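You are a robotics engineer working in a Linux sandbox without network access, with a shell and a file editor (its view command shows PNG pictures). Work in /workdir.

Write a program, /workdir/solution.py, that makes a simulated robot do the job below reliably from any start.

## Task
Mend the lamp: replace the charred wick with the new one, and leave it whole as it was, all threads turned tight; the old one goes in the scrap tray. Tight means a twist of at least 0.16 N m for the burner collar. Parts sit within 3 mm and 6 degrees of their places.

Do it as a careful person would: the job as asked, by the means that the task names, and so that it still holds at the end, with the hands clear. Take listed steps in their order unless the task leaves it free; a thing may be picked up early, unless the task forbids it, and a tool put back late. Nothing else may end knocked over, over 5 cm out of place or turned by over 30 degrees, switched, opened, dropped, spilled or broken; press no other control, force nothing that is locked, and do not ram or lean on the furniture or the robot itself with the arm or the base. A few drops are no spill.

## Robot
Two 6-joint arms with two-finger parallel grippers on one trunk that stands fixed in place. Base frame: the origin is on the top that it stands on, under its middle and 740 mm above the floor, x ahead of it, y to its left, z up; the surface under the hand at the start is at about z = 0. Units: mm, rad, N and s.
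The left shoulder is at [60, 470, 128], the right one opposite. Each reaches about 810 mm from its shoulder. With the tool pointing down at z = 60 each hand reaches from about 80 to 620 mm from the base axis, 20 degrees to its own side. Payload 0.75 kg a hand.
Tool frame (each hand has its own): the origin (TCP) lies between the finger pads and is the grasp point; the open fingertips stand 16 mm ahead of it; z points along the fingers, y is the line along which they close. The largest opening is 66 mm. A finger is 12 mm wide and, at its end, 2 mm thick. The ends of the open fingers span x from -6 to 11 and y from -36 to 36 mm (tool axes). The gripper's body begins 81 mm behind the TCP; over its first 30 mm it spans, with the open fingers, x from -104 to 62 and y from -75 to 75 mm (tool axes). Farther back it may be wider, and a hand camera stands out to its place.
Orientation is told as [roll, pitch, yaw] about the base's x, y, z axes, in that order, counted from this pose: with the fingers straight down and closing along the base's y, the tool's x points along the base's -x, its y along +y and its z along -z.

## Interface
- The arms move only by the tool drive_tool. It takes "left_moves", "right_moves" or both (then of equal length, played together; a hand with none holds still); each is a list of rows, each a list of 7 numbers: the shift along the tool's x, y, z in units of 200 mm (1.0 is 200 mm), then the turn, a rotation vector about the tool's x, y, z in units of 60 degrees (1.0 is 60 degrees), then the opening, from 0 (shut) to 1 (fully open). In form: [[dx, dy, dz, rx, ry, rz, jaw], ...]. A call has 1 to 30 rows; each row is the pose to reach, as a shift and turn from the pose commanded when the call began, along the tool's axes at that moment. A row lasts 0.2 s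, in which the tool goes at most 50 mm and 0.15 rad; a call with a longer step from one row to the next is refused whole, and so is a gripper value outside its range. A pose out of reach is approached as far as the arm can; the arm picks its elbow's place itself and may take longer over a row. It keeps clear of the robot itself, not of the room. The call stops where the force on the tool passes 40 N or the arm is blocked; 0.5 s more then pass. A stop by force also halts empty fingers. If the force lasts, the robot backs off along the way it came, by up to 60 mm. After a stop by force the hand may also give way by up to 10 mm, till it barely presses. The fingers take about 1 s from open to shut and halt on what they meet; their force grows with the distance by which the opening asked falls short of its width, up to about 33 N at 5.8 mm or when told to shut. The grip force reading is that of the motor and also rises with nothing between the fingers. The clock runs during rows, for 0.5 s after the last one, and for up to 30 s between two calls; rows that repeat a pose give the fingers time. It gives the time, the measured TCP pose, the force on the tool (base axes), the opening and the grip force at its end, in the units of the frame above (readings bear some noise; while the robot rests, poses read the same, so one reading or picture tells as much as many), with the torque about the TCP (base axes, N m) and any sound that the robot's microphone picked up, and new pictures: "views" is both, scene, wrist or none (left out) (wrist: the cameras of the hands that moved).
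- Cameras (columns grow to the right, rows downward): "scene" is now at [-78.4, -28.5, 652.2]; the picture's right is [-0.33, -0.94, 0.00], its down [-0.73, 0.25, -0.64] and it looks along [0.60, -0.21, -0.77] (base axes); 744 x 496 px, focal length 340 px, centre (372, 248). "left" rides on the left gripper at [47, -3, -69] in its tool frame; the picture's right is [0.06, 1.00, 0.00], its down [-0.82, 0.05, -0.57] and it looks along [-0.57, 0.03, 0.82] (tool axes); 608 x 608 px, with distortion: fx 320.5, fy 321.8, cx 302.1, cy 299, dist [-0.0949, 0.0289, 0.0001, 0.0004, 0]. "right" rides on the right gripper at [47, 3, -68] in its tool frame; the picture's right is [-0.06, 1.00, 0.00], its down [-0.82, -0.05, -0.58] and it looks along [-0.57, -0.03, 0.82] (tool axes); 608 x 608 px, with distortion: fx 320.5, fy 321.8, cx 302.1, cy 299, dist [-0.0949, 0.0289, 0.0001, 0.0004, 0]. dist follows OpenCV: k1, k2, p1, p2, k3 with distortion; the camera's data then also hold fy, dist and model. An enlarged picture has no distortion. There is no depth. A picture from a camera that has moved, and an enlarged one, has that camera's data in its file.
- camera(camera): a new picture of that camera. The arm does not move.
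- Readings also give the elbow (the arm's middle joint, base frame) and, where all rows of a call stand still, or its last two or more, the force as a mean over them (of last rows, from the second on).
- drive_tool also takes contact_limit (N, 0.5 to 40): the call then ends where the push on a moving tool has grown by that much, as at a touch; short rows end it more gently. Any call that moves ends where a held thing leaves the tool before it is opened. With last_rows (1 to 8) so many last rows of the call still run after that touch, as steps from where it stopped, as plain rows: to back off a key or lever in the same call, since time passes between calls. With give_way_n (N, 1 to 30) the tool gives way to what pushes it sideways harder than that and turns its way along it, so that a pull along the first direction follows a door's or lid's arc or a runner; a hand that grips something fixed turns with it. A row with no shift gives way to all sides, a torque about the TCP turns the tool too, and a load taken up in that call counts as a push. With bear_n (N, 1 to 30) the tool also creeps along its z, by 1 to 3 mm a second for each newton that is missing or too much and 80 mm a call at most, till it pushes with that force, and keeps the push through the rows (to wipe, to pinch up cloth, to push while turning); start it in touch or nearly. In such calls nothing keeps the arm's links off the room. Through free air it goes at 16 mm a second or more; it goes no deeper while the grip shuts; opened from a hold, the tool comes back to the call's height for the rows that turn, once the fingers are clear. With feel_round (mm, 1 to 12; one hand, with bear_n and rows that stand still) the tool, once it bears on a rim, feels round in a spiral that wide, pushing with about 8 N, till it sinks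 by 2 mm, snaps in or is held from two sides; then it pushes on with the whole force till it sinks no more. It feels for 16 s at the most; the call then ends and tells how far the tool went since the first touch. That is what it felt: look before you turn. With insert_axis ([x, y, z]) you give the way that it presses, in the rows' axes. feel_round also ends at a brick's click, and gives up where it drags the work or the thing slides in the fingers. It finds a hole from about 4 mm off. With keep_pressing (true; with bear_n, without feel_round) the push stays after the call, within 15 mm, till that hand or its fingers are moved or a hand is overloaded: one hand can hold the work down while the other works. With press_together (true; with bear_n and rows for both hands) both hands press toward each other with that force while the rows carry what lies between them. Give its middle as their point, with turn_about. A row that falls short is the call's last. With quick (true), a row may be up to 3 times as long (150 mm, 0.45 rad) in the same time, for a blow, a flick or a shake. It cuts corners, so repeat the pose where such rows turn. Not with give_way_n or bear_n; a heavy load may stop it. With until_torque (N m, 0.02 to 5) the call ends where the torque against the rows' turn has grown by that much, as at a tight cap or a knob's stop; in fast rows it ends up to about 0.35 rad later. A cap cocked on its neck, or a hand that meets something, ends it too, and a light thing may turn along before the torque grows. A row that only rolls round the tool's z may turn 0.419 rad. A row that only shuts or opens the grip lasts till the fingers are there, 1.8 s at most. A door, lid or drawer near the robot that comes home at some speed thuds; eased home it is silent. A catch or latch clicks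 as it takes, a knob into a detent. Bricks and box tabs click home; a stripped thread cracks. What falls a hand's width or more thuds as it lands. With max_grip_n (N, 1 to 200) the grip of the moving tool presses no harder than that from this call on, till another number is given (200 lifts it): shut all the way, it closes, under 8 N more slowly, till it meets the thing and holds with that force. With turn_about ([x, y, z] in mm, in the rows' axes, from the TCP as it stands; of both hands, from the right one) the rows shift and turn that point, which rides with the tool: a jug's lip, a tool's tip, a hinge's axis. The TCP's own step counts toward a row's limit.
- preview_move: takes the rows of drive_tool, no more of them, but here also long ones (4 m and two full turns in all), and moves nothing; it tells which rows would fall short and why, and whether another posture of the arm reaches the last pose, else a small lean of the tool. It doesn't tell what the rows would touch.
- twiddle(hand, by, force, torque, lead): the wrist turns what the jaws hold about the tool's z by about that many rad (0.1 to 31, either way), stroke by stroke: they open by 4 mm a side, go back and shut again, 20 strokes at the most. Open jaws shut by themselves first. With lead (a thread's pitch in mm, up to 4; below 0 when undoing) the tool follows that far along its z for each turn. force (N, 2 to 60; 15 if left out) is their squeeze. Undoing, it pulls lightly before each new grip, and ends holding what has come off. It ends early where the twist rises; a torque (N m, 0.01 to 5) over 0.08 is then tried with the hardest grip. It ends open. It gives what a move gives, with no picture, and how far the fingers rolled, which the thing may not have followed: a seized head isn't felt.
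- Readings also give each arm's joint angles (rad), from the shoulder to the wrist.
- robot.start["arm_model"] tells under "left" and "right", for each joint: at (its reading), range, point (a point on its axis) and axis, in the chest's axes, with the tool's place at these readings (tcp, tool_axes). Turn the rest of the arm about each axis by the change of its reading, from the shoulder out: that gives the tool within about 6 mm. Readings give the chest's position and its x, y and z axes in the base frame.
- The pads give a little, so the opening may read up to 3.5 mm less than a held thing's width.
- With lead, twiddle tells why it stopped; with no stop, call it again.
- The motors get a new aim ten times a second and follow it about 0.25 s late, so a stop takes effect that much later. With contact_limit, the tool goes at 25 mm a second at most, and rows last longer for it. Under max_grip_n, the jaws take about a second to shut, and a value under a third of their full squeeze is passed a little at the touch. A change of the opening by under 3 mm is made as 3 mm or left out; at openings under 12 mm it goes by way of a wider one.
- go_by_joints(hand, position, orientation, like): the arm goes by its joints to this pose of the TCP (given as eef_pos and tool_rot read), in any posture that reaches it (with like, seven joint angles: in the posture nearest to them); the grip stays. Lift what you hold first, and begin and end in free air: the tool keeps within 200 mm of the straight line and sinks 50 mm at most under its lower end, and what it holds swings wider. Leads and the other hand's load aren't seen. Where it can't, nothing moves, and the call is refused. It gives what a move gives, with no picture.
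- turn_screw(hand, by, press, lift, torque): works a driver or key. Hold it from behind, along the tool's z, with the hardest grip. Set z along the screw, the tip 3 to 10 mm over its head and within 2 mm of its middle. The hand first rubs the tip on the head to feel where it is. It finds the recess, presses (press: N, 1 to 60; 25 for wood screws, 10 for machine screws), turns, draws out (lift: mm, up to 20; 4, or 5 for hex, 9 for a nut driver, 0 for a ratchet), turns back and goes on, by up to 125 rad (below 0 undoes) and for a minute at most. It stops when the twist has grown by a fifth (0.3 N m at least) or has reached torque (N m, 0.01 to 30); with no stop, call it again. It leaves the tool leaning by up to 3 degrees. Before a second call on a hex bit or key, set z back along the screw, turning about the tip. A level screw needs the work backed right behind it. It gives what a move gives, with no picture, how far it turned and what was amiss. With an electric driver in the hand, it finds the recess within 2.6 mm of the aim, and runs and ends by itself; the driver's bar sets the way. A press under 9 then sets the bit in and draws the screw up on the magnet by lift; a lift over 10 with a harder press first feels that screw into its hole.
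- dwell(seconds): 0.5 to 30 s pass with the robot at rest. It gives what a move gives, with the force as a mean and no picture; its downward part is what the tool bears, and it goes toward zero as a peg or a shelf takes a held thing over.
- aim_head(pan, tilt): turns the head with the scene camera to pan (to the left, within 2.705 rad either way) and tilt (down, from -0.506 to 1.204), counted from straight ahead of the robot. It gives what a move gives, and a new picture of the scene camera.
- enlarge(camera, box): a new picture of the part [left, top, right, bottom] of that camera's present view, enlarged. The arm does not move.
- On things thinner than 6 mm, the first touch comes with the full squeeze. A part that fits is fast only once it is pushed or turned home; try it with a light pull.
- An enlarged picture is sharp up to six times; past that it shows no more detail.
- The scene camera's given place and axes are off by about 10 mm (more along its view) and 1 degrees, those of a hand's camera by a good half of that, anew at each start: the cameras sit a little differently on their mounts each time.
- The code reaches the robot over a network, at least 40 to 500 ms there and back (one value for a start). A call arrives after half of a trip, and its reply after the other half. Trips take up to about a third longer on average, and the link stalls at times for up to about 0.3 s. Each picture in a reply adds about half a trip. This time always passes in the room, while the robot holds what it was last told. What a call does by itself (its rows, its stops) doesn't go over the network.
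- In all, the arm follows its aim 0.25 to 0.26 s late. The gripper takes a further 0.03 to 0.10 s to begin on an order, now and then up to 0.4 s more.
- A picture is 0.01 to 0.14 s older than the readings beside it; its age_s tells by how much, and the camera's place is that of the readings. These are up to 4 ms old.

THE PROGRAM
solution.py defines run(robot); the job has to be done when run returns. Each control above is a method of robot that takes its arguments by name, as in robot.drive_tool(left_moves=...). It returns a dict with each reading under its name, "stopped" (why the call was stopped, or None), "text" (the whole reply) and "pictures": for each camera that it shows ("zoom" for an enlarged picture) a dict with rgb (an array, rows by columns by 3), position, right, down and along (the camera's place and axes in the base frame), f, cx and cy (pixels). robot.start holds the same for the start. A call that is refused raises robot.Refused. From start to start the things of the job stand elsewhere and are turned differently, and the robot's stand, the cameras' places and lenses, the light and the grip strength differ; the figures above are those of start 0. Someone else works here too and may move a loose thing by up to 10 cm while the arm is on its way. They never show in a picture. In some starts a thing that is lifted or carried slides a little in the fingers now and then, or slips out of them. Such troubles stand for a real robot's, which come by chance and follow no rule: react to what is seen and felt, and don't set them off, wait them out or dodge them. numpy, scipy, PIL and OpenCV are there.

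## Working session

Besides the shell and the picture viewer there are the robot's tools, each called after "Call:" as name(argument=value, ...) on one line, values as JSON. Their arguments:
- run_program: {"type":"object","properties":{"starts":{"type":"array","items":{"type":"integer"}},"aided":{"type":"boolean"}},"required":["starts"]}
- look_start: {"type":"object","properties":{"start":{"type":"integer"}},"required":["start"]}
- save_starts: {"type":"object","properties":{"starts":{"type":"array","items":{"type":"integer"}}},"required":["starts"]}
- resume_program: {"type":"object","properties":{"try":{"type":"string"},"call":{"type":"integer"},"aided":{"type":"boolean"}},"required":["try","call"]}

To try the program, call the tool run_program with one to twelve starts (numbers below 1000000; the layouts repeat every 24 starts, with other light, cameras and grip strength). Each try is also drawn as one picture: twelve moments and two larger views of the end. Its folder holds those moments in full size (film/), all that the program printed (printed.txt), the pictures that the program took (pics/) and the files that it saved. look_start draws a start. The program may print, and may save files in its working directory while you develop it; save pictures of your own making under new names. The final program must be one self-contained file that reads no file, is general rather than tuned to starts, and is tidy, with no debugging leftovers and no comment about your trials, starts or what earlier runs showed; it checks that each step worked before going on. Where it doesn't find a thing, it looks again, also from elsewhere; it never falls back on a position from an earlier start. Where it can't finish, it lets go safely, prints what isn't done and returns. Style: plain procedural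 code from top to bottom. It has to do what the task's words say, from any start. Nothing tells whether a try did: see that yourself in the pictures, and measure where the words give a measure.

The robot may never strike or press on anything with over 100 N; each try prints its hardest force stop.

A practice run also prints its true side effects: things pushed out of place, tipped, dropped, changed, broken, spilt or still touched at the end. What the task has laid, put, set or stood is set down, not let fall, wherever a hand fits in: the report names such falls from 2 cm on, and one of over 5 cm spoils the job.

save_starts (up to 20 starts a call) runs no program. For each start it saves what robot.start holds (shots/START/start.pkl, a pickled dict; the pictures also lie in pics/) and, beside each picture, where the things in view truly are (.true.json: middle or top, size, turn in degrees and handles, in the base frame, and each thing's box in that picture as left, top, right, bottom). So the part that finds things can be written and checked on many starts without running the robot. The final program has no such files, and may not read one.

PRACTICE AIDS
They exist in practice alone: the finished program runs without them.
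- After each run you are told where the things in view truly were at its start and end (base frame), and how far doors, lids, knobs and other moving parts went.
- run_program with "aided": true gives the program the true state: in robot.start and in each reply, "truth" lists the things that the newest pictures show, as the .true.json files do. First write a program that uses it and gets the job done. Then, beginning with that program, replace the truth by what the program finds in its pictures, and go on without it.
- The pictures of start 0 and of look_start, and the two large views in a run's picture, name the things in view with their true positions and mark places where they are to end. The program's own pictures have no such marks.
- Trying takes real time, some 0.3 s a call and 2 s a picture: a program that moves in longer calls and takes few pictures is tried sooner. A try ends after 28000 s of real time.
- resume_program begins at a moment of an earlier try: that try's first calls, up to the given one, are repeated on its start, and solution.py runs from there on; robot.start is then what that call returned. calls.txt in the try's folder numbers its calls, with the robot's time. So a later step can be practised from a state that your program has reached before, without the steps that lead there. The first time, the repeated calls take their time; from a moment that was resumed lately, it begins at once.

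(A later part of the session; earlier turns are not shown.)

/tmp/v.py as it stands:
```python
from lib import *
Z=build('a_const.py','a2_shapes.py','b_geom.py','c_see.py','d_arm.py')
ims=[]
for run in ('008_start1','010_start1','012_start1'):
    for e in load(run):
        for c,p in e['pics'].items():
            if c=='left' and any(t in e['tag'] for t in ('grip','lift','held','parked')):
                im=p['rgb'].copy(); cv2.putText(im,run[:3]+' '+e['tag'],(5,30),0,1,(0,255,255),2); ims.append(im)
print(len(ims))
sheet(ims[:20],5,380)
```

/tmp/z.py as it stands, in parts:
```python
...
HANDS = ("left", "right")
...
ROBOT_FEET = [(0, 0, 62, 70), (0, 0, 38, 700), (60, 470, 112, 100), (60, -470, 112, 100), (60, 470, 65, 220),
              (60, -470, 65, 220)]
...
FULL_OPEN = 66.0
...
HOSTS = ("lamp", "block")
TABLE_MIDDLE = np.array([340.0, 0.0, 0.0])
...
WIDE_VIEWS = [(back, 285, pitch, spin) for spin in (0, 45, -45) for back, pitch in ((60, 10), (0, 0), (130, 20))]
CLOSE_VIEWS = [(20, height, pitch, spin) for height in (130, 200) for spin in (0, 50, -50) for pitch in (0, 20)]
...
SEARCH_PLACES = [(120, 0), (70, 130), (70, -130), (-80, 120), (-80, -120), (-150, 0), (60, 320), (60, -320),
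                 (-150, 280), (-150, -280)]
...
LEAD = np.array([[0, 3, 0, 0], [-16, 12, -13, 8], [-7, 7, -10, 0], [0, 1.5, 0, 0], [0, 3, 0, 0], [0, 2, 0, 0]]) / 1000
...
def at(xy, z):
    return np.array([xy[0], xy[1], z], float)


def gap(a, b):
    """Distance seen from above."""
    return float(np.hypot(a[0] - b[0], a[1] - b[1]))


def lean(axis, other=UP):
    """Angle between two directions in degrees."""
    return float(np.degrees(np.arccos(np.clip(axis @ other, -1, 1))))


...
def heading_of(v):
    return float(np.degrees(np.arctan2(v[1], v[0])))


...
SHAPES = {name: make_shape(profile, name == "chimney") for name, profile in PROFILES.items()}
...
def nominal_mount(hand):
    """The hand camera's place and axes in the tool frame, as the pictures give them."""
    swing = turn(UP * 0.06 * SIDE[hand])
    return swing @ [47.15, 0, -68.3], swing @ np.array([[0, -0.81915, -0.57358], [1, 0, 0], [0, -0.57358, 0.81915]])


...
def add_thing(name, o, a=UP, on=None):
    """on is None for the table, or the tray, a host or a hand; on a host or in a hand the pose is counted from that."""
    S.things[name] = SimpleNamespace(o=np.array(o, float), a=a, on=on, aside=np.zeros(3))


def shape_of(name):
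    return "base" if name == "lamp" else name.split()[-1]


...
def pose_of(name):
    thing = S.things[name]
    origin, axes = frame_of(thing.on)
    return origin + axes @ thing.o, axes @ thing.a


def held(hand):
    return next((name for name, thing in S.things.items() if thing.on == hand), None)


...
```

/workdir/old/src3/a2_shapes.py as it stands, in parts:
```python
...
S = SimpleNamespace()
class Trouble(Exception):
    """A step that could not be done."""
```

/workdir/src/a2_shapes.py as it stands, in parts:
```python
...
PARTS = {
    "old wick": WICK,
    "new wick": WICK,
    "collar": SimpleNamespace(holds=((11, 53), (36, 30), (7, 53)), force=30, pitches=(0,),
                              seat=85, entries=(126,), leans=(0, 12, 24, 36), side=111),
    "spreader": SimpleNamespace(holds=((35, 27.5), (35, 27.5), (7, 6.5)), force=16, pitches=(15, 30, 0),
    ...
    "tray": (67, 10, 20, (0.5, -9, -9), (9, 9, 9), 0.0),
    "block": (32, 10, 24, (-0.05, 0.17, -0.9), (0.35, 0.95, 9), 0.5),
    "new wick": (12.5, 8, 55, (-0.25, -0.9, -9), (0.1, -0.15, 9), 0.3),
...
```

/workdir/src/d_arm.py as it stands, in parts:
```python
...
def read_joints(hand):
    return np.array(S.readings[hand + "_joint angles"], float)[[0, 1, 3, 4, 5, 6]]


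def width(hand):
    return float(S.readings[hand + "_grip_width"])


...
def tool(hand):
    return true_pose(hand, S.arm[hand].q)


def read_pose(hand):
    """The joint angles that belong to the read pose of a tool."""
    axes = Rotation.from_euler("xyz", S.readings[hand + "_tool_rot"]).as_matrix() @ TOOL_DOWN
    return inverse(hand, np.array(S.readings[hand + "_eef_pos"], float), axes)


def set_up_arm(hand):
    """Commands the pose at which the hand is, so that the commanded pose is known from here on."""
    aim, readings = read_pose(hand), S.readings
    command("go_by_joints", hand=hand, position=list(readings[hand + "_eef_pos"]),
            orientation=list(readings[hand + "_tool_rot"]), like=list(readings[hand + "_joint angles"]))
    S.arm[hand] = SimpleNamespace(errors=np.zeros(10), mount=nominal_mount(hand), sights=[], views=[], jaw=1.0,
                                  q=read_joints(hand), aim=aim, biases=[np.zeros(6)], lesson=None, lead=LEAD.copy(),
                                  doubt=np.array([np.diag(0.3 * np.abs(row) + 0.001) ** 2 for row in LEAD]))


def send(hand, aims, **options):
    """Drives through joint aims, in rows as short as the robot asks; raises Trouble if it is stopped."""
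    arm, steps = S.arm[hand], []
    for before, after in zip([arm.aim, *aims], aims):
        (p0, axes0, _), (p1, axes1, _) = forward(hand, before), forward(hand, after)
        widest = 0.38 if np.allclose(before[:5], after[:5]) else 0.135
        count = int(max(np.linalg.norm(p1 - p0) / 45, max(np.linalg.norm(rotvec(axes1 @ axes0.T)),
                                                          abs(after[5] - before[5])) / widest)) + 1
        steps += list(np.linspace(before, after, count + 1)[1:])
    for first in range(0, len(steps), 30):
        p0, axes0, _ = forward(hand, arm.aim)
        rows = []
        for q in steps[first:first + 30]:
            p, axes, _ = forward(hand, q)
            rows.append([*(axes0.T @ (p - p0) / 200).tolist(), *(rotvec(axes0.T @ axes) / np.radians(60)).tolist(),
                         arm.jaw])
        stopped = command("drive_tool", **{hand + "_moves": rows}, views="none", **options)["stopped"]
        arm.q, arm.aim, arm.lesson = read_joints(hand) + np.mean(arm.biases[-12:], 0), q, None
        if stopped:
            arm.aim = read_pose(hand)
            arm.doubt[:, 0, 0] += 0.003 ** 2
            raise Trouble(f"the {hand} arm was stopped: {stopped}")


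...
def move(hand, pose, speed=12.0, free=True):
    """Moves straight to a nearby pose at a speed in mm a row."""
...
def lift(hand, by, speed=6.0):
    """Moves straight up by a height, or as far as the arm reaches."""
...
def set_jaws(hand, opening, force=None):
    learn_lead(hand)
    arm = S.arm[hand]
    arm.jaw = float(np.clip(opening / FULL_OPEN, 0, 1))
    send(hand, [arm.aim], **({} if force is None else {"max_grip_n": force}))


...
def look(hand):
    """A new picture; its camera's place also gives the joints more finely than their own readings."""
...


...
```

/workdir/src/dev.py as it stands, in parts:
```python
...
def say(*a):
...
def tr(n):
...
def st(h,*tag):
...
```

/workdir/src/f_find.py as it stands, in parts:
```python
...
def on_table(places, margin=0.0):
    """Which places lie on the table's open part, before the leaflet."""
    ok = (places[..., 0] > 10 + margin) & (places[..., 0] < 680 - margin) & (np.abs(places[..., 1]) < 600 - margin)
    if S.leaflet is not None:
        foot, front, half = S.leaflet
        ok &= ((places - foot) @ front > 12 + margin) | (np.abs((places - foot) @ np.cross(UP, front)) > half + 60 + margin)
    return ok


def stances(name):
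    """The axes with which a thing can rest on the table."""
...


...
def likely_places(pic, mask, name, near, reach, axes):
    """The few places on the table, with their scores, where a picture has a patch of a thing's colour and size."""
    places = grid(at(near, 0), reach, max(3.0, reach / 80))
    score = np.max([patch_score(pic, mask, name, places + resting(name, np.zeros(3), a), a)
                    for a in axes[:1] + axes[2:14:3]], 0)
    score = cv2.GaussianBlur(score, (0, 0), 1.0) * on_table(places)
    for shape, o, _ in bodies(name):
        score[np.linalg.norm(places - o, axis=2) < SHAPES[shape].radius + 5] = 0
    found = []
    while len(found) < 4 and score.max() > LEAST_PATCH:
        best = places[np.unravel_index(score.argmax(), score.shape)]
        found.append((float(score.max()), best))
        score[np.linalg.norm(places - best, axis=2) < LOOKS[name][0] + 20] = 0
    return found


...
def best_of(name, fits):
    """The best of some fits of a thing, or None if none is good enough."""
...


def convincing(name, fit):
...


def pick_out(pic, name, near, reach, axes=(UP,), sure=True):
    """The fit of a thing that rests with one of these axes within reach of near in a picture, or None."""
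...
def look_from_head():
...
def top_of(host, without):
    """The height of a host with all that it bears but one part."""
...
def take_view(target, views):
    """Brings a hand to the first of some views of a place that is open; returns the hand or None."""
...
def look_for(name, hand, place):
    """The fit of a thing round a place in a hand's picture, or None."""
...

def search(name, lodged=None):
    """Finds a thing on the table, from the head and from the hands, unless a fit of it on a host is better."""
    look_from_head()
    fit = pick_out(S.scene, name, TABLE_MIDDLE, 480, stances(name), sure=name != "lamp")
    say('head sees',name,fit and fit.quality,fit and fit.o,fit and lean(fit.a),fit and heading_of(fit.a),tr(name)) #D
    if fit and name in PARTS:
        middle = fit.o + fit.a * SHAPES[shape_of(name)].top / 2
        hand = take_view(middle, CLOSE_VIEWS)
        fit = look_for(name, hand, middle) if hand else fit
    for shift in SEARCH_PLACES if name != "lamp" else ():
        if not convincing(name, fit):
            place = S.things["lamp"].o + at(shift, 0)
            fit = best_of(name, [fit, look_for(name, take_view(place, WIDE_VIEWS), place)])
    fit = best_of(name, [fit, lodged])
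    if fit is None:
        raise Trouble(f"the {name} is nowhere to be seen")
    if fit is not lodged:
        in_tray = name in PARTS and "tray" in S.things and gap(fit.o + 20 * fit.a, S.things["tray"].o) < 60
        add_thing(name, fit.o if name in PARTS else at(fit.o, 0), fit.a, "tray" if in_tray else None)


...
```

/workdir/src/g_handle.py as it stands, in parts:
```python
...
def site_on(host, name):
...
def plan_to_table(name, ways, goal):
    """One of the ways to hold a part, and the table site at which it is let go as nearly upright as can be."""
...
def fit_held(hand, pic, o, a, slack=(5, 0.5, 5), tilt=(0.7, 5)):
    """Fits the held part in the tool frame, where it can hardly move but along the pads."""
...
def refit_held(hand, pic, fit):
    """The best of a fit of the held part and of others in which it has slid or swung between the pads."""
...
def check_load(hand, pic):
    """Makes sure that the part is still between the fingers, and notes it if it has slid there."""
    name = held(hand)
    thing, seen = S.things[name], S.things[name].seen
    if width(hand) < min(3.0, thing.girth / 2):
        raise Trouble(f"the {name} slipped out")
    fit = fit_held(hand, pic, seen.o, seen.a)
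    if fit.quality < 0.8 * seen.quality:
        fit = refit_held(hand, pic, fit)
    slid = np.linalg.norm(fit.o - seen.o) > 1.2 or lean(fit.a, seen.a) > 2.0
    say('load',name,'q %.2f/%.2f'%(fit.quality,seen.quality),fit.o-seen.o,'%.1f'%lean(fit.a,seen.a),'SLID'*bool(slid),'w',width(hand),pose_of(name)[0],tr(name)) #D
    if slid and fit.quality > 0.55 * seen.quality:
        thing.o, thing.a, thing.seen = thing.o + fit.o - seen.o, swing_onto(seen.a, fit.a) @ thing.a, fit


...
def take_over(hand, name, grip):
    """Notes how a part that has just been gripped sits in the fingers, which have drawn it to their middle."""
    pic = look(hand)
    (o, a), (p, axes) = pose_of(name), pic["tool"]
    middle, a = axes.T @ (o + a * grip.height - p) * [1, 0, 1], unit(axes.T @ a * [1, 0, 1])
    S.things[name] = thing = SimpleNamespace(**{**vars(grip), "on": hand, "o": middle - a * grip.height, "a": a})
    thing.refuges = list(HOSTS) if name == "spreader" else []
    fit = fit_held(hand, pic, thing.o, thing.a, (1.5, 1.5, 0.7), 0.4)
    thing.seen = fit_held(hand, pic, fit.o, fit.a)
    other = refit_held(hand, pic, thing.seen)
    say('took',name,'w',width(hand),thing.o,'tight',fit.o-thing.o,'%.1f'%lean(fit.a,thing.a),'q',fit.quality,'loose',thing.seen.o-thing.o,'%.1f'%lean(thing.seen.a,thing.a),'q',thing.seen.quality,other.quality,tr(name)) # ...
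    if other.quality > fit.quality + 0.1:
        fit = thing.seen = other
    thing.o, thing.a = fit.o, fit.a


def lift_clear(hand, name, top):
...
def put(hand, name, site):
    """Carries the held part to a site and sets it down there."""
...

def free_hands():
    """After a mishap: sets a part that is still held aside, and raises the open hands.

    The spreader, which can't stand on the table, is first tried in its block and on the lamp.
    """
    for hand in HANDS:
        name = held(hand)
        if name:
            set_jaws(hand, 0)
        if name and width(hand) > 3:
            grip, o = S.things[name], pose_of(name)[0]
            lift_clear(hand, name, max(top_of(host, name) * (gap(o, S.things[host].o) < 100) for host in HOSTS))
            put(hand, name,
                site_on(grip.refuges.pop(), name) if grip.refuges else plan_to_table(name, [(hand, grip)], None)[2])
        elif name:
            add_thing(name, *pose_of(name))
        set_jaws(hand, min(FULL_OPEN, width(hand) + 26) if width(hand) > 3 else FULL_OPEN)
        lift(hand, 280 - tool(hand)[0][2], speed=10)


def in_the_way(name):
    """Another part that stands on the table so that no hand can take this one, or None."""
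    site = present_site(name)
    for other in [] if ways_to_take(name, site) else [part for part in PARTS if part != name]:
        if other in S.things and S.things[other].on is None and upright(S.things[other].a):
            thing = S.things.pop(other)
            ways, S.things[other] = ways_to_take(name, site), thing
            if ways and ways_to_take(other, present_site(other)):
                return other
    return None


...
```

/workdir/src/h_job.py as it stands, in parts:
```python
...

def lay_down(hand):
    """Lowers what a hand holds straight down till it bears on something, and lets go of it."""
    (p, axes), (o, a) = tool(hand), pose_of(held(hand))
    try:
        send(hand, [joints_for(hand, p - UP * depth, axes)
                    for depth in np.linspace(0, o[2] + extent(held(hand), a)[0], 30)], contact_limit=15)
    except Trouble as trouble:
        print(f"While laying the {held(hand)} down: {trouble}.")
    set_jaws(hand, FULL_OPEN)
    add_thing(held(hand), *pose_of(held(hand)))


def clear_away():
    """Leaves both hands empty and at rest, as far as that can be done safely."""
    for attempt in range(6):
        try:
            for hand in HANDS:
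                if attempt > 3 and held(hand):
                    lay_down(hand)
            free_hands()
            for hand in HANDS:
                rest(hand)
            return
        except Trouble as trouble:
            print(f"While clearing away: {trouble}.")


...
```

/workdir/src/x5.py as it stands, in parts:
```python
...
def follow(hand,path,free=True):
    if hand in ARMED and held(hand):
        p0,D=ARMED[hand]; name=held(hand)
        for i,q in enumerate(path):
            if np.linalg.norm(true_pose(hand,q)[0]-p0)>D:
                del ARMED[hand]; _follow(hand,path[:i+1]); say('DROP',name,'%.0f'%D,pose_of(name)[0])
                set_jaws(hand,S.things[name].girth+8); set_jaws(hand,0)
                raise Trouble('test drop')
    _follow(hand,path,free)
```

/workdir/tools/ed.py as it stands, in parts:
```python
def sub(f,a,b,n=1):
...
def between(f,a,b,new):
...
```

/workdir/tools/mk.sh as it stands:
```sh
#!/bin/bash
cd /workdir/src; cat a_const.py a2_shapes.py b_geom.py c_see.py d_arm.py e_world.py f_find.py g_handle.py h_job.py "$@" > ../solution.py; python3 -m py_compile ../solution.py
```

```bash
cd /workdir; mkdir -p old/src6; cp src/*.py old/src6/; grep -h "left the tool" runs/*/say.txt | head -3; cd tools; cat > /tmp/e1.py <<'EOF'
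from ed import *
sub('a2_shapes.py','(0.35, 0.95, 9), 0.5),','(0.35, 0.95, 9), 0.33),')
sub('d_arm.py','''            arm.aim = read_pose(hand)
            arm.doubt[:, 0, 0] += 0.003 ** 2
''','''            arm.aim, arm.slipped = read_pose(hand), arm.slipped or "left the tool" in stopped
            arm.doubt[:, 0, 0] += 0.003 ** 2
''')
sub('d_arm.py','''    S.arm[hand] = SimpleNamespace(errors=np.zeros(10), mount=nominal_mount(hand), sights=[], views=[], jaw=1.0,
                                  q=read_joints(hand), aim=aim, biases=[np.zeros(6)], lesson=None, lead=LEAD.copy(),
                                  doubt=np.array([np.diag(0.3 * np.abs(row) + 0.001) ** 2 for row in LEAD]))
''','''    S.arm[hand] = SimpleNamespace(
        errors=np.zeros(10), mount=nominal_mount(hand), sights=[], views=[], jaw=1.0, slipped=False,
        q=read_joints(hand), aim=aim, biases=[np.zeros(6)], lesson=None, lead=LEAD.copy(),
        doubt=np.array([np.diag(0.3 * np.abs(row) + 0.001) ** 2 for row in LEAD]))
''')
sub('g_handle.py','''    if width(hand) < min(3.0, thing.girth / 2):
        raise Trouble(f"the {name} slipped out")
    fit = fit_held(hand, pic, seen.o, seen.a)
    if fit.quality < 0.8 * seen.quality:
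        fit = refit_held(hand, pic, fit)
''','''    fit = fit_held(hand, pic, seen.o, seen.a)
    if fit.quality < 0.8 * seen.quality:
        fit = refit_held(hand, pic, fit)
    if S.arm[hand].slipped or abs(width(hand) - thing.girth) > 3 or fit.quality < 0.3 * seen.quality:
        raise Trouble(f"the {name} slipped from its place in the fingers")
''')
sub('g_handle.py','''    thing.refuges = list(HOSTS) if name == "spreader" else []
''','''    thing.girth, thing.refuges, S.arm[hand].slipped = width(hand), list(HOSTS) if name == "spreader" else [], False
''')
between('g_handle.py','def free_hands():','def in_the_way','''def holds_well(hand):
    set_jaws(hand, 0)
    try:
        check_load(hand, look(hand))
    except Trouble:
        return False
    return True


def lay_down(hand):
    """Gives a hand's part up: whatever the fingers still hold goes straight down till it bears on something."""
    p, axes = tool(hand)
    add_thing(held(hand), *pose_of(held(hand)))
    for height in np.arange(p[2] - 3, 15, -3) if width(hand) > 3 else ():
        move(hand, (at(p, height), axes), speed=3, free=False)
        st(hand,'lay',height) #D
        if tool(hand)[0][2] > height + 4.5:
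            return follow(hand, [S.arm[hand].q], free=False)


def free_hands():
    """After a mishap: sets a part that is still held aside, and raises the open hands.

    The spreader, which can't stand on the table, is first tried in its block and on the lamp.
    """
    for hand in HANDS:
        name = held(hand)
        if name and holds_well(hand):
            grip, o = S.things[name], pose_of(name)[0]
            lift_clear(hand, name, max(top_of(host, name) * (gap(o, S.things[host].o) < 100) for host in HOSTS))
            put(hand, name,
                site_on(grip.refuges.pop(), name) if grip.refuges else plan_to_table(name, [(hand, grip)], None)[2])
        elif name:
            lay_down(hand)
        set_jaws(hand, min(FULL_OPEN, width(hand) + 26) if width(hand) > 3 else FULL_OPEN)
        lift(hand, 280 - tool(hand)[0][2], speed=10)


''')
between('h_job.py','def lay_down(hand):','def clear_away','')
sub('f_find.py','max(3.0, reach / 80)','max(3.0, reach / 120)')
sub('f_find.py','''    """Which places lie on the table's open part, before the leaflet."""
    ok = (places[..., 0] > 10 + margin) & (places[..., 0] < 680 - margin) & (np.abs(places[..., 1]) < 600 - margin)
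''','''    """Which places lie on the table's open part, between the robot and the leaflet."""
    ok = (places[..., 0] > 10 + margin) & (places[..., 0] < 680 - margin) & (np.abs(places[..., 1]) < 600 - margin)
    for x, y, radius, _ in ROBOT_FEET:
        ok &= np.hypot(places[..., 0] - x, places[..., 1] - y) > radius
''')
between('f_find.py','def search(name, lodged=None):','    fit = best_of(name, [fit, lodged])','''def search(name, lodged=None):
    """Finds a thing on the table, from the head and from the hands, unless a fit of it on a host is better."""
    look_from_head()
    fit = pick_out(S.scene, name, TABLE_MIDDLE, 600, stances(name), sure=name != "lamp")
    say('head sees',name,fit and fit.quality,fit and fit.o,fit and lean(fit.a),fit and heading_of(fit.a),tr(name)) #D
    if fit and name in PARTS:
        middle = fit.o + fit.a * SHAPES[shape_of(name)].top / 2
        hand = take_view(middle, CLOSE_VIEWS)
        fit = look_for(name, hand, middle) if hand or not convincing(name, fit) else fit
    places = [at(S.things[name].o, 0)] if name in S.things and S.things[name].on is None else []
    for place in places + [S.things["lamp"].o + at(shift, 0) for shift in SEARCH_PLACES]:
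        if name != "lamp" and not convincing(name, fit):
            fit = best_of(name, [fit, look_for(name, take_view(place, WIDE_VIEWS), place)])
''')
sub('x5.py',"set_jaws(hand,S.things[name].girth+8); set_jaws(hand,0)","set_jaws(hand,S.things[name].girth+8); set_jaws(hand,0); S.arm[hand].slipped=True")
EOF
PYTHONPATH=$PYTHONPATH:. python3 /tmp/e1.py; ./mk.sh dev.py ex.py x5.py; ./rep.sh 026 "DROP" 40 | cut -c1-150 | head -70
```

```text
[66 116s] STOPPED drive_tool stopped in row 8 (left hand): the held thing left the tool; the commanded pose is now the measured one
<run_path>.Trouble: the left arm was stopped: stopped in row 8 (left hand): the held thing left the tool; the commanded pose is now the measured one
[208 313s] STOPPED drive_tool stopped in row 4 (left hand): the held thing left the tool; the commanded pose is now the measured one
== 026_start54 rims 1 slid 34
[33 60s] DROP chimney 41 [333.5 101.4 150.5]
[35 62s] TROUBLE test drop
[56 104s] head sees chimney 0.47 [102.1 184.8 -0.5] 0.10 -11.57 true [ 87 176   0] y-129 t0
[65 130s] hand sees chimney [102.2 184.7 74.5] left 0.49 [100.2 179.4 -0.1] 0.11 154.38 true [ 87 176   0] y-129 t0
[106 195s] DROP gallery 54 [333.2 101. 155.8]
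[108 199s] STOPPED  row 1 (left hand): the held thing left the tool
[155 278s] DROP spreader 40 [332.6 102.3 167.5]
[157 281s] TROUBLE test drop
[179 318s] head sees block 0.74 [416.9 280.3  0. ] 0.01 -150.06 true [400 270   0] y-90 t0
[318 506s] DROP collar 34 [334.8 99. 130.4]
[320 508s] TROUBLE test drop
[345 555s] head sees collar None None None None true [479 505   0] y81 t0
[347 564s] hand sees collar [453.4 100.2  0.6] left None None None None true [479 505   0] y81 t0
[349 569s] hand sees collar [403.4 230.2  0.6] left None None None None true [479 505   0] y81 t0
[351 573s] hand sees collar [403.4 -29.8  0.6] left None None None None true [479 505   0] y81 t0
[353 580s] hand sees collar [253.4 220.2  0.6] left None None None None true [479 505   0] y81 t0
[355 584s] hand sees collar [253.4 -19.8  0.6] left None None None None true [479 505   0] y81 t0
[357 589s] hand sees collar [183.4 100.2  0.6] left None None None None true [479 505   0] y81 t0
[359 594s] hand sees collar [393.4 420.2  0.6] left 0.63 [484.4 519.6 -0.9] 0.11 -147.40 true [479 505   0] y81 t0
[396 656s] DROP old wick 41 [335. 102. 132.3]
[398 659s] TROUBLE test drop
[444 738s] DROP new wick 79 [283.4 -63.4 87. ]
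[446 742s] TROUBLE test drop
[455 756s] head sees new wick 0.69 [280.6 -64.1 -0. ] 0.20 -81.55 true [264 -72   0] y164 t0
[457 769s] hand sees new wick [280.6 -64.2 27.5] left 0.71 [283.4 -64.4 -0.4] 0.23 -94.61 true [264 -72   0] y164 t0
[517 859s] STOPPED  row 7 (left hand): the held thing left the tool
[544 900s] head sees collar None None None None true [477 508   0] y111 t0
[546 910s] hand sees collar [453.7 100.8  0.1] left None None None None true [477 508   0] y111 t0
[548 914s] hand sees collar [403.7 230.8  0.1] left None None None None true [477 508   0] y111 t0
[550 918s] hand sees collar [403.7 -29.2  0.1] left None None None None true [477 508   0] y111 t0
[552 923s] hand sees collar [253.7 220.8  0.1] left None None None None true [477 508   0] y111 t0
[554 928s] hand sees collar [253.7 -19.2  0.1] left None None None None true [477 508   0] y111 t0
[556 932s] hand sees collar [183.7 100.8  0.1] left None None None None true [477 508   0] y111 t0
[558 939s] hand sees collar [393.7 420.8  0.1] left 0.64 [483.5 522.6 -1. ] 0.09 -140.97 true [477 508   0] y111 t0
[582 977s] RIM collar 126 [ 0.4 -0.  0. ] [ 0. -1.1 2.9]
[731 1176s] DROP spreader 85 [407.5 216.4 95.1]
[733 1179s] TROUBLE test drop
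[742 1197s] head sees spreader 0.64 [509.7 346.6 37. ] 179.71 65.34 true [492 335   0] y-99 t180
[744 1203s] hand sees spreader [509.7 346.7 18.5] left 0.65 [502.3 348.9 35.9] 179.75 174.66 true [492 335   0] y-99 t180
[847 1394s] DROP gallery 82 [381.6 392.5 68. ]
== 026_start55 rims 0 slid 12
[35 76s] DROP chimney 78 [356.5 -47.3 184.5]
[37 80s] TROUBLE test drop
[84 188s] DROP gallery 34 [359.7 -44.4 135. ]
[86 192s] TROUBLE test drop
[110 240s] TROUBLE the gallery doesn't sit as it should on the table
[118 256s] head sees gallery 0.35 [ 125.6 -451.4  29. ] 96.53 -163.13 true [358 -44  99] y-111 t0
[120 267s] hand sees gallery [479.4 -44.7  0.7] right None None None None true [358 -44  99] y-111 t0
[122 271s] hand sees gallery [429.4 85.3  0.7] right None None None None true [358 -44  99] y-111 t0
[124 275s] hand sees gallery [ 429.4 -174.7  0.7] right None None None None true [358 -44  99] y-111 t0
[126 280s] hand sees gallery [279.4 75.3  0.7] right None None None None true [358 -44  99] y-111 t0
[128 284s] hand sees gallery [ 279.4 -164.7  0.7] right None None None None true [358 -44  99] y-111 t0
[130 289s] hand sees gallery [209.4 -44.7  0.7] right None None None None true [358 -44  99] y-111 t0
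[147 335s] hand sees gallery [419.4 275.3  0.7] left None None None None true [358 -44  99] y-111 t0
[150 342s] hand sees gallery [ 419.4 -364.7  0.7] right None None None None true [358 -44  99] y-111 t0
[153 350s] hand sees gallery [209.4 235.3  0.7] left None None None None true [358 -44  99] y-111 t0
[156 358s] hand sees gallery [ 209.4 -324.7  0.7] right None None None None true [358 -44  99] y-111 t0
[156 358s] TROUBLE no hand can carry the gallery to the table
[163 366s] head sees gallery 0.36 [129.1 457.4 29. ] 96.14 162.47 true [358 -44  99] y-111 t0
[165 378s] hand sees gallery [479.4 -44.7  0.7] right None None None None true [358 -44  99] y-111 t0
[167 382s] hand sees gallery [429.4 85.3  0.7] right None None None None true [358 -44  99] y-111 t0
[169 386s] hand sees gallery [ 429.4 -174.7  0.7] right None None None None true [358 -44  99] y-111 t0
[171 390s] hand sees gallery [279.4 75.3  0.7] right None None None None true [358 -44  99] y-111 t0
[173 394s] hand sees gallery [ 279.4 -164.7  0.7] right None None None None true [358 -44  99] y-111 t0
[175 399s] hand sees gallery [209.4 -44.7  0.7] right None None None None true [358 -44  99] y-111 t0
[178 410s] hand sees gallery [419.4 275.3  0.7] left None None None None true [358 -44  99] y-111 t0
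[181 417s] hand sees gallery [ 419.4 -364.7  0.7] right None None None None true [358 -44  99] y-111 t0
[184 425s] hand sees gallery [209.4 235.3  0.7] left None None None None true [358 -44  99] y-111 t0
[187 433s] hand sees gallery [ 209.4 -324.7  0.7] right None None None None true [358 -44  99] y-111 t0
```

Call:
run_program(starts=[55,56,57], aided=true)

```text
start 55: the program ran to its end; ended at 1049 s after 504 calls; force stops 0; side effects: none; picture: runs/027_start55/film.png
truly, at the start (base frame, mm): oil lamp base middle [357.0, -43.0, 71.0], turned -111.0 degrees; new wick middle [83.0, -75.0, 28.0], turned 112.0 degrees; flame spreader middle [357.0, -43.0, 142.0], turned -111.0 degrees; chimney gallery middle [357.0, -43.0, 111.0], turned -111.0 degrees; glass chimney middle [357.0, -43.0, 178.0], turned -111.0 degrees; burner collar middle [357.0, -43.0, 108.0], turned -111.0 degrees; charred wick middle [357.0, -43.0, 113.0], turned -111.0 degrees; scrap tray top [356.0, -233.0, 4.0], turned -61.0 degrees; scrap tray middle [356.0, -233.0, 15.0], turned -61.0 degrees; spreader block middle [350.0, 170.0, 12.0], turned -90.0 degrees
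truly, at the end (base frame, mm): oil lamp base middle [357.0, -44.0, 71.0], turned -111.0 degrees; new wick middle [59.0, -80.0, 14.0], turned 112.0 degrees; flame spreader middle [349.0, 171.0, 25.0], turned -90.0 degrees; chimney gallery middle [160.0, -182.0, 12.0], turned -95.0 degrees; glass chimney middle [483.0, -457.0, 75.0], turned -163.0 degrees; burner collar middle [179.0, 20.0, 23.0], turned 31.0 degrees; charred wick middle [359.0, -232.0, 32.0], turned -132.0 degrees; scrap tray top [356.0, -233.0, 4.0], turned -61.0 degrees; scrap tray middle [356.0, -233.0, 15.0], turned -61.0 degrees; spreader block middle [348.0, 170.0, 12.0], turned -90.0 degrees
Stopped: no hand can carry the new wick to the lamp. Not done: put the new wick on; screw the collar on tight; put the flame spreader back; put the gallery back; put the chimney back.

start 56: the program ran to its end; ended at 2474 s after 1067 calls; force stops 0; side effects: none; picture: runs/027_start56/film.png
truly, at the start (base frame, mm): oil lamp base middle [281.0, 49.0, 71.0], turned -79.0 degrees; new wick middle [410.0, 48.0, 28.0], turned -156.0 degrees; flame spreader middle [281.0, 49.0, 142.0], turned -79.0 degrees; chimney gallery middle [281.0, 49.0, 111.0], turned -79.0 degrees; glass chimney middle [281.0, 49.0, 178.0], turned -79.0 degrees; burner collar middle [281.0, 49.0, 108.0], turned -79.0 degrees; charred wick middle [281.0, 49.0, 113.0], turned -79.0 degrees; scrap tray top [250.0, -229.0, 4.0], turned -93.0 degrees; scrap tray middle [250.0, -229.0, 15.0], turned -93.0 degrees; spreader block middle [400.0, 270.0, 12.0], turned -90.0 degrees; lamp leaflet middle [613.0, 206.0, 133.0], turned -105.0 degrees
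truly, at the end (base frame, mm): oil lamp base middle [281.0, 50.0, 71.0], turned -79.0 degrees; new wick middle [281.0, 50.0, 113.0], turned 111.0 degrees; flame spreader middle [514.0, 235.0, 20.0], turned -109.0 degrees; chimney gallery middle [363.0, 433.0, 12.0], turned -25.0 degrees; glass chimney middle [101.0, 213.0, 75.0], turned -97.0 degrees; burner collar middle [281.0, 50.0, 108.0], turned 62.0 degrees; charred wick middle [263.0, -232.0, 32.0], turned -95.0 degrees; scrap tray top [250.0, -228.0, 4.0], turned -93.0 degrees; spreader block middle [400.0, 270.0, 12.0], turned -90.0 degrees; scrap tray middle [250.0, -228.0, 15.0], turned -93.0 degrees
Stopped: the spreader is not where it was. Not done: put the flame spreader back; put the gallery back; put the chimney back.

start 57: the program ran to its end; ended at 1444 s after 940 calls; force stops 0; side effects: none; picture: runs/027_start57/film.png
truly, at the start (base frame, mm): oil lamp base middle [364.0, 78.0, 71.0], turned -107.0 degrees; new wick middle [284.0, -104.0, 28.0], turned -133.0 degrees; flame spreader middle [364.0, 78.0, 142.0], turned -107.0 degrees; chimney gallery middle [364.0, 78.0, 111.0], turned -107.0 degrees; glass chimney middle [364.0, 78.0, 178.0], turned -107.0 degrees; burner collar middle [364.0, 78.0, 108.0], turned -107.0 degrees; charred wick middle [364.0, 78.0, 113.0], turned -107.0 degrees; scrap tray top [415.0, -138.0, 4.0], turned -100.0 degrees; scrap tray middle [415.0, -138.0, 15.0], turned -100.0 degrees; spreader block middle [400.0, 270.0, 12.0], turned -90.0 degrees; lamp leaflet middle [609.0, 237.0, 133.0], turned -93.0 degrees
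truly, at the end (base frame, mm): oil lamp base middle [364.0, 79.0, 71.0], turned -107.0 degrees; new wick middle [363.0, 79.0, 113.0], turned -123.0 degrees; flame spreader middle [363.0, 78.0, 142.0], turned -138.0 degrees; chimney gallery middle [363.0, 78.0, 111.0], turned -100.0 degrees; glass chimney middle [363.0, 78.0, 178.0], turned -105.0 degrees; burner collar middle [364.0, 79.0, 108.0], turned -179.0 degrees; charred wick middle [418.0, -138.0, 32.0], turned -98.0 degrees; scrap tray top [415.0, -138.0, 4.0], turned -100.0 degrees; spreader block middle [400.0, 270.0, 12.0], turned -90.0 degrees
The lamp has its new wick and is whole again; the charred wick is in the scrap tray.
```

```bash
cd /workdir/tools; grep -E "DROP|TROUBLE|STOPPED|sees|PLAN|lay " ../runs/027_start55/say.txt | grep -v "test drop" | cut -c1-170 | tail -40
```

```text
[321 620s] DROP collar 45 [357.5 -46.4 142.2]
[330 637s] PLAN collar None right 0 None [180. 20. -0.] 0
[360 697s] PLAN old wick tray right 0 tray [ 363.3 -233.3  4. ] 0
[372 723s] DROP old wick 65 [358.2 -46.3 157.1]
[381 738s] PLAN old wick tray right 0 tray [ 363.3 -233.3  4. ] 0
[407 792s] PLAN new wick lamp right 30 lamp [358.6 -45.2 85.5] 0
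[419 818s] DROP new wick 52 [101.9 -62.9 59.3]
[429 839s] head sees new wick 0.60 [ 85.6 -70.1 18.2] 95.29 -157.48 true [ 59 -80  -3] y112 t94
[431 848s] hand sees new wick [ 60.3 -80.6 15.6] right 0.67 [ 85.6 -70.9 17.4] 96.47 -159.56 true [ 59 -80  -3] y112 t94
[431 848s] TROUBLE no hand can carry the new wick to the lamp
[436 858s] head sees new wick 0.61 [ 85.6 -70.1 18.2] 95.29 -157.48 true [ 59 -80  -3] y112 t94
[438 866s] hand sees new wick [ 60.3 -80.6 15.7] right 0.67 [ 86.3 -71.8 18.8] 99.21 -161.38 true [ 59 -80  -3] y112 t94
[438 866s] TROUBLE no hand can carry the new wick to the lamp
[443 877s] head sees new wick 0.61 [ 85.6 -70.1 18.2] 95.33 -157.47 true [ 59 -80  -3] y112 t94
[445 886s] hand sees new wick [ 60.3 -80.6 15.6] right 0.68 [ 86.5 -71.3 18. ] 99.29 -161.30 true [ 59 -80  -3] y112 t94
[445 886s] TROUBLE no hand can carry the new wick to the lamp
[450 897s] head sees new wick 0.60 [ 85.6 -70.1 18.2] 95.30 -157.48 true [ 59 -80  -3] y112 t94
[452 905s] hand sees new wick [ 60.3 -80.6 15.6] right 0.67 [ 86.1 -71.1 18.1] 99.20 -161.07 true [ 59 -80  -3] y112 t94
[452 905s] TROUBLE no hand can carry the new wick to the lamp
[457 916s] head sees new wick 0.60 [ 85.6 -70.  18.2] 95.35 -157.40 true [ 59 -80  -3] y112 t94
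[459 924s] hand sees new wick [ 60.3 -80.6 15.7] right 0.66 [ 86.2 -71.3 18. ] 99.46 -161.35 true [ 59 -80  -3] y112 t94
[459 924s] TROUBLE no hand can carry the new wick to the lamp
[464 935s] head sees new wick 0.61 [ 85.6 -70.1 18.2] 95.29 -157.49 true [ 59 -80  -3] y112 t94
[466 944s] hand sees new wick [ 60.3 -80.6 15.7] right 0.69 [ 86.4 -70.9 17.7] 99.40 -161.17 true [ 59 -80  -3] y112 t94
[466 944s] TROUBLE no hand can carry the new wick to the lamp
[471 954s] head sees new wick 0.60 [ 85.6 -70.1 18.2] 95.31 -157.46 true [ 59 -80  -3] y112 t94
[473 963s] hand sees new wick [ 60.3 -80.6 15.6] right 0.67 [ 86. -71.  17.9] 98.79 -160.83 true [ 59 -80  -3] y112 t94
[473 963s] TROUBLE no hand can carry the new wick to the lamp
[478 974s] head sees new wick 0.60 [ 85.5 -70.  18.3] 95.32 -157.41 true [ 59 -80  -3] y112 t94
[480 982s] hand sees new wick [ 60.3 -80.6 15.7] right 0.69 [ 86.2 -71.2 18. ] 99.29 -161.50 true [ 59 -80  -3] y112 t94
[480 982s] TROUBLE no hand can carry the new wick to the lamp
[485 992s] head sees new wick 0.60 [ 85.6 -70.1 18.2] 95.30 -157.47 true [ 59 -80  -3] y112 t94
[487 1001s] hand sees new wick [ 60.3 -80.6 15.6] right 0.68 [ 86.2 -71.  17.8] 99.68 -161.38 true [ 59 -80  -3] y112 t94
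[487 1001s] TROUBLE no hand can carry the new wick to the lamp
[492 1011s] head sees new wick 0.60 [ 85.6 -70.1 18.2] 95.29 -157.48 true [ 59 -80  -3] y112 t94
[494 1020s] hand sees new wick [ 60.3 -80.6 15.7] right 0.69 [ 86.3 -70.9 17.8] 99.96 -161.72 true [ 59 -80  -3] y112 t94
[494 1020s] TROUBLE no hand can carry the new wick to the lamp
[499 1031s] head sees new wick 0.60 [ 85.6 -70.  18.2] 95.34 -157.42 true [ 59 -80  -3] y112 t94
[501 1039s] hand sees new wick [ 60.3 -80.6 15.7] right 0.68 [ 85.4 -70.9 17.7] 96.62 -159.22 true [ 59 -80  -3] y112 t94
[501 1039s] TROUBLE no hand can carry the new wick to the lamp
```

```bash
cd /workdir/tools; grep -E "DROP|TROUBLE|STOPPED|sees|PLAN" ../runs/027_start56/say.txt | grep -v "test drop" | grep -v "None None None" | cut -c1-170 | tail -50 | head -44
```

```text
[837 1766s] TROUBLE the spreader is not where it was
[849 1798s] hand sees spreader [520.9 241.8  0. ] left 0.42 [507.5 245.9 36.1] 176.66 175.64 true [514 235  -3] y-109 t113
[851 1807s] hand sees spreader [400.7 56.3  0.4] left 0.40 [540.5 244.5  6.6] 79.02 -177.99 true [514 235  -3] y-109 t113
[853 1813s] hand sees spreader [350.7 186.3  0.4] left 0.48 [525.9 244.3  5.3] 58.39 174.56 true [514 235  -3] y-109 t113
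[855 1819s] hand sees spreader [350.7 -73.7  0.4] left 0.37 [ 294.5 -201.7  5.9] 78.05 -3.19 true [514 235  -3] y-109 t113
[863 1841s] hand sees spreader [340.7 376.3  0.4] left 0.58 [519.8 242.1 35.2] 170.12 -166.79 true [514 235  -3] y-109 t113
[863 1841s] PLAN spreader lamp left 130 None [ 116. -110.8  14.4] 90
[866 1853s] TROUBLE the spreader is not where it was
[877 1884s] hand sees spreader [519.8 242.1  0. ] left 0.41 [505.8 252.  -0.1] 0.01 126.63 true [514 235  -3] y-109 t113
[879 1893s] hand sees spreader [400.7 56.3  0.4] left 0.46 [540.1 244.2  6.5] 78.16 -177.80 true [514 235  -3] y-109 t113
[881 1900s] hand sees spreader [350.7 186.3  0.4] left 0.43 [509.5 218.2  5.3] 85.98 82.97 true [514 235  -3] y-109 t113
[891 1927s] hand sees spreader [340.7 376.3  0.4] left 0.47 [531.3 235.8  4.9] 66.44 158.88 true [514 235  -3] y-109 t113
[894 1937s] hand sees spreader [ 340.7 -263.7  0.4] right 0.38 [ 274.4 -243.7  5. ] 75.26 3.25 true [514 235  -3] y-109 t113
[896 1943s] PLAN spreader lamp left 51 lamp [280.7 56.3 123.4] 0
[900 1956s] TROUBLE the spreader is not where it was
[911 1984s] hand sees spreader [531.3 235.8  0. ] left 0.45 [534.1 234.6  7.2] 80.96 158.00 true [514 235  -3] y-109 t113
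[913 1993s] hand sees spreader [400.7 56.3  0.4] left 0.43 [540.2 244.8  6.8] 79.06 -177.64 true [514 235  -3] y-109 t113
[915 1999s] hand sees spreader [350.7 186.3  0.4] left 0.43 [527. 244.2  5.1] 59.43 175.23 true [514 235  -3] y-109 t113
[917 2005s] hand sees spreader [350.7 -73.7  0.4] left 0.36 [ 294.4 -202.6  6.4] 78.47 -1.77 true [514 235  -3] y-109 t113
[925 2027s] hand sees spreader [340.7 376.3  0.4] left 0.61 [520.6 241.7 35. ] 168.66 -171.19 true [514 235  -3] y-109 t113
[925 2027s] PLAN spreader lamp left 129 None [ 116. -110.8  14.4] 90
[928 2039s] TROUBLE the spreader is not where it was
[940 2071s] hand sees spreader [520.6 241.7  0. ] left 0.43 [533.9 233.3  7. ] 69.91 148.30 true [514 235  -3] y-109 t113
[942 2080s] hand sees spreader [400.7 56.3  0.4] left 0.42 [540.8 244.7  6.2] 79.59 -178.70 true [514 235  -3] y-109 t113
[944 2087s] hand sees spreader [350.7 186.3  0.4] left 0.47 [521.6 271.3  5.4] 90.42 -100.76 true [514 235  -3] y-109 t113
[946 2093s] hand sees spreader [350.7 -73.7  0.4] left 0.55 [ 274.4 -235.2  4.8] 78.62 -1.52 true [514 235  -3] y-109 t113
[946 2093s] PLAN spreader lamp right 39 lamp [280.7 56.3 123.4] 0
[951 2111s] TROUBLE the spreader is not where it was
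[966 2155s] hand sees spreader [400.7 56.3  0.4] left 0.45 [540.8 244.8  6.4] 80.03 -178.00 true [514 235  -3] y-109 t113
[968 2162s] hand sees spreader [350.7 186.3  0.4] left 0.46 [525.6 244.3  5.5] 58.14 174.39 true [514 235  -3] y-109 t113
[970 2167s] hand sees spreader [350.7 -73.7  0.4] left 0.53 [ 274.5 -234.9  4.8] 78.72 -1.68 true [514 235  -3] y-109 t113
[970 2167s] PLAN spreader lamp right 39 lamp [280.7 56.3 123.4] 0
[975 2186s] TROUBLE the spreader is not where it was
[990 2229s] hand sees spreader [400.7 56.3  0.4] left 0.42 [540.8 244.8  6.1] 79.96 -177.80 true [514 235  -3] y-109 t113
[992 2235s] hand sees spreader [350.7 186.3  0.4] left 0.44 [530.5 267.6  6.9] 73.04 -144.87 true [514 235  -3] y-109 t113
[1002 2264s] hand sees spreader [340.7 376.3  0.4] left 0.50 [532.1 235.1  4.6] 66.04 157.87 true [514 235  -3] y-109 t113
[1007 2282s] PLAN spreader lamp left 51 lamp [280.7 56.3 123.4] 0
[1011 2295s] TROUBLE the spreader is not where it was
[1022 2325s] hand sees spreader [532.1 235.1  0. ] left 0.40 [533.2 234.8  7.1] 67.66 154.72 true [514 235  -3] y-109 t113
[1024 2335s] hand sees spreader [400.7 56.3  0.4] left 0.44 [540.5 244.6  6.3] 80.01 -178.25 true [514 235  -3] y-109 t113
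[1026 2342s] hand sees spreader [350.7 186.3  0.4] left 0.42 [523. 274.3  5.6] 76.49 -112.90 true [514 235  -3] y-109 t113
[1028 2348s] hand sees spreader [350.7 -73.7  0.4] left 0.51 [ 274.1 -240.1  5. ] 79.02 -3.79 true [514 235  -3] y-109 t113
[1028 2348s] PLAN spreader lamp right 39 lamp [280.7 56.3 123.4] 0
[1033 2369s] TROUBLE the spreader is not where it was
```

```bash
cd /workdir/tools; grep -E "DROP|TROUBLE|STOPPED|sees|PLAN" ../runs/027_start56/say.txt | grep -v "test drop" | grep -v "None None None" | cut -c1-170 | head -44; cat v.py | head -30
```

```text
[29 56s] head sees new wick 0.67 [461.9 63.9 16.3] 94.12 -178.08 true [410  48   0] y-156 t0
[31 67s] hand sees new wick [434.5 63.  14.4] left 0.69 [410.  56.  -1.2] 0.37 -93.01 true [410  48   0] y-156 t0
[31 67s] PLAN chimney None left 20 None [100. 220. -0.] 0
[41 93s] DROP chimney 36 [279.  57.2 143.2]
[53 115s] PLAN chimney None left 20 None [100. 220. -0.] 0
[80 177s] PLAN gallery None left 0 None [360. 440. -0.] 0
[99 223s] DROP gallery 69 [281.7 54.5 168.1]
[108 242s] PLAN gallery None left 0 None [360. 440. -0.] 0
[133 294s] PLAN spreader block left 15 block [411.9 281.3  6. ] 0
[147 323s] DROP spreader 71 [339.1 104.5 143.2]
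[164 362s] hand sees spreader [337.6 104.5  0. ] left 0.67 [506.6 250.4 35.8] 178.76 22.22 true [508 241   0] y-97 t180
[164 362s] PLAN collar None left 0 None [500. 420. -0.] 0
[276 549s] STOPPED drive_tool stopped in row 8 (left hand): the held thing left the tool; the commanded pose is now the measured one
[276 549s] TROUBLE the left arm was stopped: stopped in row 8 (left hand): the held thing left the tool; the commanded pose is now the measured one
[286 571s] PLAN collar None left 0 None [500. 420. -0.] 0
[303 607s] DROP collar 66 [280.  55.7 160.1]
[312 625s] PLAN collar None left 0 None [500. 420. -0.] 0
[345 693s] PLAN old wick tray right 15 tray [ 263.3 -230.   4. ] 0
[370 751s] DROP old wick 30 [280.6 55.1 123.6]
[380 774s] PLAN old wick tray right 15 tray [ 263.3 -230.   4. ] 0
[413 846s] PLAN new wick lamp left 0 lamp [280.  54.1 85.5] 0
[428 879s] DROP new wick 48 [410.8 55.  51.8]
[439 900s] head sees new wick 0.64 [422.1 53.7  0.6] 0.49 28.11 true [410  48   0] y-153 t0
[441 911s] hand sees new wick [422.3 53.8 28.1] left 0.70 [410.3 55.2 -0.1] 0.39 -68.11 true [410  48   0] y-153 t0
[441 911s] PLAN new wick lamp left 0 lamp [280.  54.1 85.5] 0
[487 996s] PLAN collar lamp left 0 lamp [280.7 55.6 89.8] 0
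[503 1029s] DROP collar 62 [495.3 364.7 63.6]
[518 1055s] head sees collar 0.48 [539.4 399.6 30.2] 113.37 51.98 true [542 388 -17] y127 t109
[520 1071s] hand sees collar [552.4 416.2 21. ] left 0.69 [518.5 402.7 29.9] 108.90 -13.66 true [542 388 -17] y127 t109
[520 1071s] PLAN collar lamp left 124 None [149.3 -41.4 30.2] 111
[552 1140s] PLAN collar lamp right 77 None [168.1 -64.7 10.9] 24
[577 1199s] PLAN collar lamp left 0 lamp [280.7 55.6 89.8] 0
[737 1478s] PLAN spreader lamp left 139 None [ 115.7 -111.  21.7] 102
[751 1517s] DROP spreader 71 [507.3 247.3 108.7]
[768 1557s] hand sees spreader [506.9 247.9  0. ] left 0.43 [535.3 233.  6.2] 72.42 149.43 true [514 235  -3] y-109 t113
[770 1565s] hand sees spreader [400.7 56.3  0.4] left 0.42 [540.4 244.6  6.4] 79.44 -178.30 true [514 235  -3] y-109 t113
[772 1571s] hand sees spreader [350.7 186.3  0.4] left 0.40 [530.8 269.3  6.6] 74.56 -140.93 true [514 235  -3] y-109 t113
[774 1577s] hand sees spreader [350.7 -73.7  0.4] left 0.55 [ 274.5 -235.1  4.9] 78.59 -1.74 true [514 235  -3] y-109 t113
[774 1577s] PLAN spreader lamp right 39 lamp [280.7 56.3 123.4] 0
[779 1595s] TROUBLE the spreader is not where it was
[794 1637s] hand sees spreader [400.7 56.3  0.4] left 0.41 [540.6 245.2  5.8] 73.90 -167.61 true [514 235  -3] y-109 t113
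[796 1644s] hand sees spreader [350.7 186.3  0.4] left 0.41 [522.3 275.  5.9] 77.87 -109.42 true [514 235  -3] y-109 t113
[798 1649s] hand sees spreader [350.7 -73.7  0.4] left 0.36 [ 294.2 -207.7  5.8] 76.91 -4.22 true [514 235  -3] y-109 t113
[806 1671s] hand sees spreader [340.7 376.3  0.4] left 0.51 [530.8 231.6  4.7] 67.54 148.45 true [514 235  -3] y-109 t113
"""v.py run:k[:name] ... -> pictures at calls with the fit of a thing"""
from lib import *
Z=build(); ims=[]; cache={}
for a in sys.argv[1:]:
    run,k,*n=a.split(':'); L=cache.setdefault(run,None) or load(run); cache[run]=L
    k=int(k)-1
    while not L[k]['pics']: k-=1
    pic=enter(Z,L[k]); f=None
    if n:
        n=n[0].replace('_',' '); t=Z.S.things[n]
        if t.on in Z.HANDS:
            f=Z.fit_held(t.on,pic,t.o,t.a,(5,.5,5),(.7,5))
        else: f=Z.fit_thing(pic,n,t.o)
        print(a,k+1,'q %.2f'%f.quality,f.o-t.o,len(f.weights))
    ims.append(overlay(pic,f and f.edges,f and f.weights,text='%s %d'%(run[-2:],k+1)))
sheet(ims,min(4,len(ims)),480 if len(ims)>2 else 608)
```

```bash
cd /workdir/tools; ls -d ../runs/027*; python3 v.py 027_start56:768 027_start56:806 027_start56:774 027_start56:863; grep -n "" ../runs/027_start56/say.txt | sed -n '/\[737 /,/\[768 /p' | cut -c1-170 | head -30
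```

```text
../runs/027_start55
../runs/027_start56
../runs/027_start57
593:[737 1478s] PLAN spreader lamp left 139 None [ 115.7 -111.  21.7] 102
594:[740 1496s] find left spreader 0.58 [-1.1 -0.4 2. ] [505.5 250.  37.8] 179.56 true [508 241   0] y-97 t180
595:[742 1500s] find left spreader 0.60 [-0.2 -0.  0.5] [505.4 250.  38.3] 179.56 true [508 241   0] y-97 t180
596:[742 1500s]   miss [ 0.7  1.2 -19.2]
597:[744 1503s] find left spreader 0.66 [ 0.  0.1 -0.5] [505.4 250.1 37.8] 179.56 true [508 241   0] y-97 t180
598:[744 1503s]   miss [0.9 1.1 0.8]
599:[746 1506s] find left spreader 0.67 [-0. -0. -0.1] [505.4 250.1 37.7] 179.55 true [508 241   0] y-97 t180
600:[746 1506s]   miss [0.6 1. 0.3]
601:[748 1509s] took spreader w 6.30 [7.5 0. 3.1] tight [ 0.6 -0. -0. ] 0.0 q 0.76 loose [ 0.7 -0.1 -0.2] 0.0 q 0.75 0.75 true [508 241   0] y-96 t180
602:[750 1514s] load spreader q 0.73/0.75 [-0.3 -0.  0.5] 0.1  w 6.30 [504.3 249.8 86.1] true [507 241  48] y-96 t180
603:[751 1517s] DROP spreader 71 [507.3 247.3 108.7]
604:[753 1520s] TROUBLE test drop
605:[760 1537s] find left block 0.80 [-0.  0.3 0.2] [398.6 277.4  0.3] 0.01 true [400 270   0] y-90 t0
606:[760 1537s] on host spreader 0.16 [-0.3 -0.4 26.9] lean 1.59 true [514 235  -3] y-109 t113
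607:[760 1537s] on host spreader 0.26 [ 0.7 -0.5 27. ] lean 9.76 true [514 235  -3] y-109 t113
608:[766 1544s] head sees spreader None None None None true [514 235  -3] y-109 t113
609:[768 1557s] hand sees spreader [506.9 247.9  0. ] left 0.43 [535.3 233.  6.2] 72.42 149.43 true [514 235  -3] y-109 t113
```

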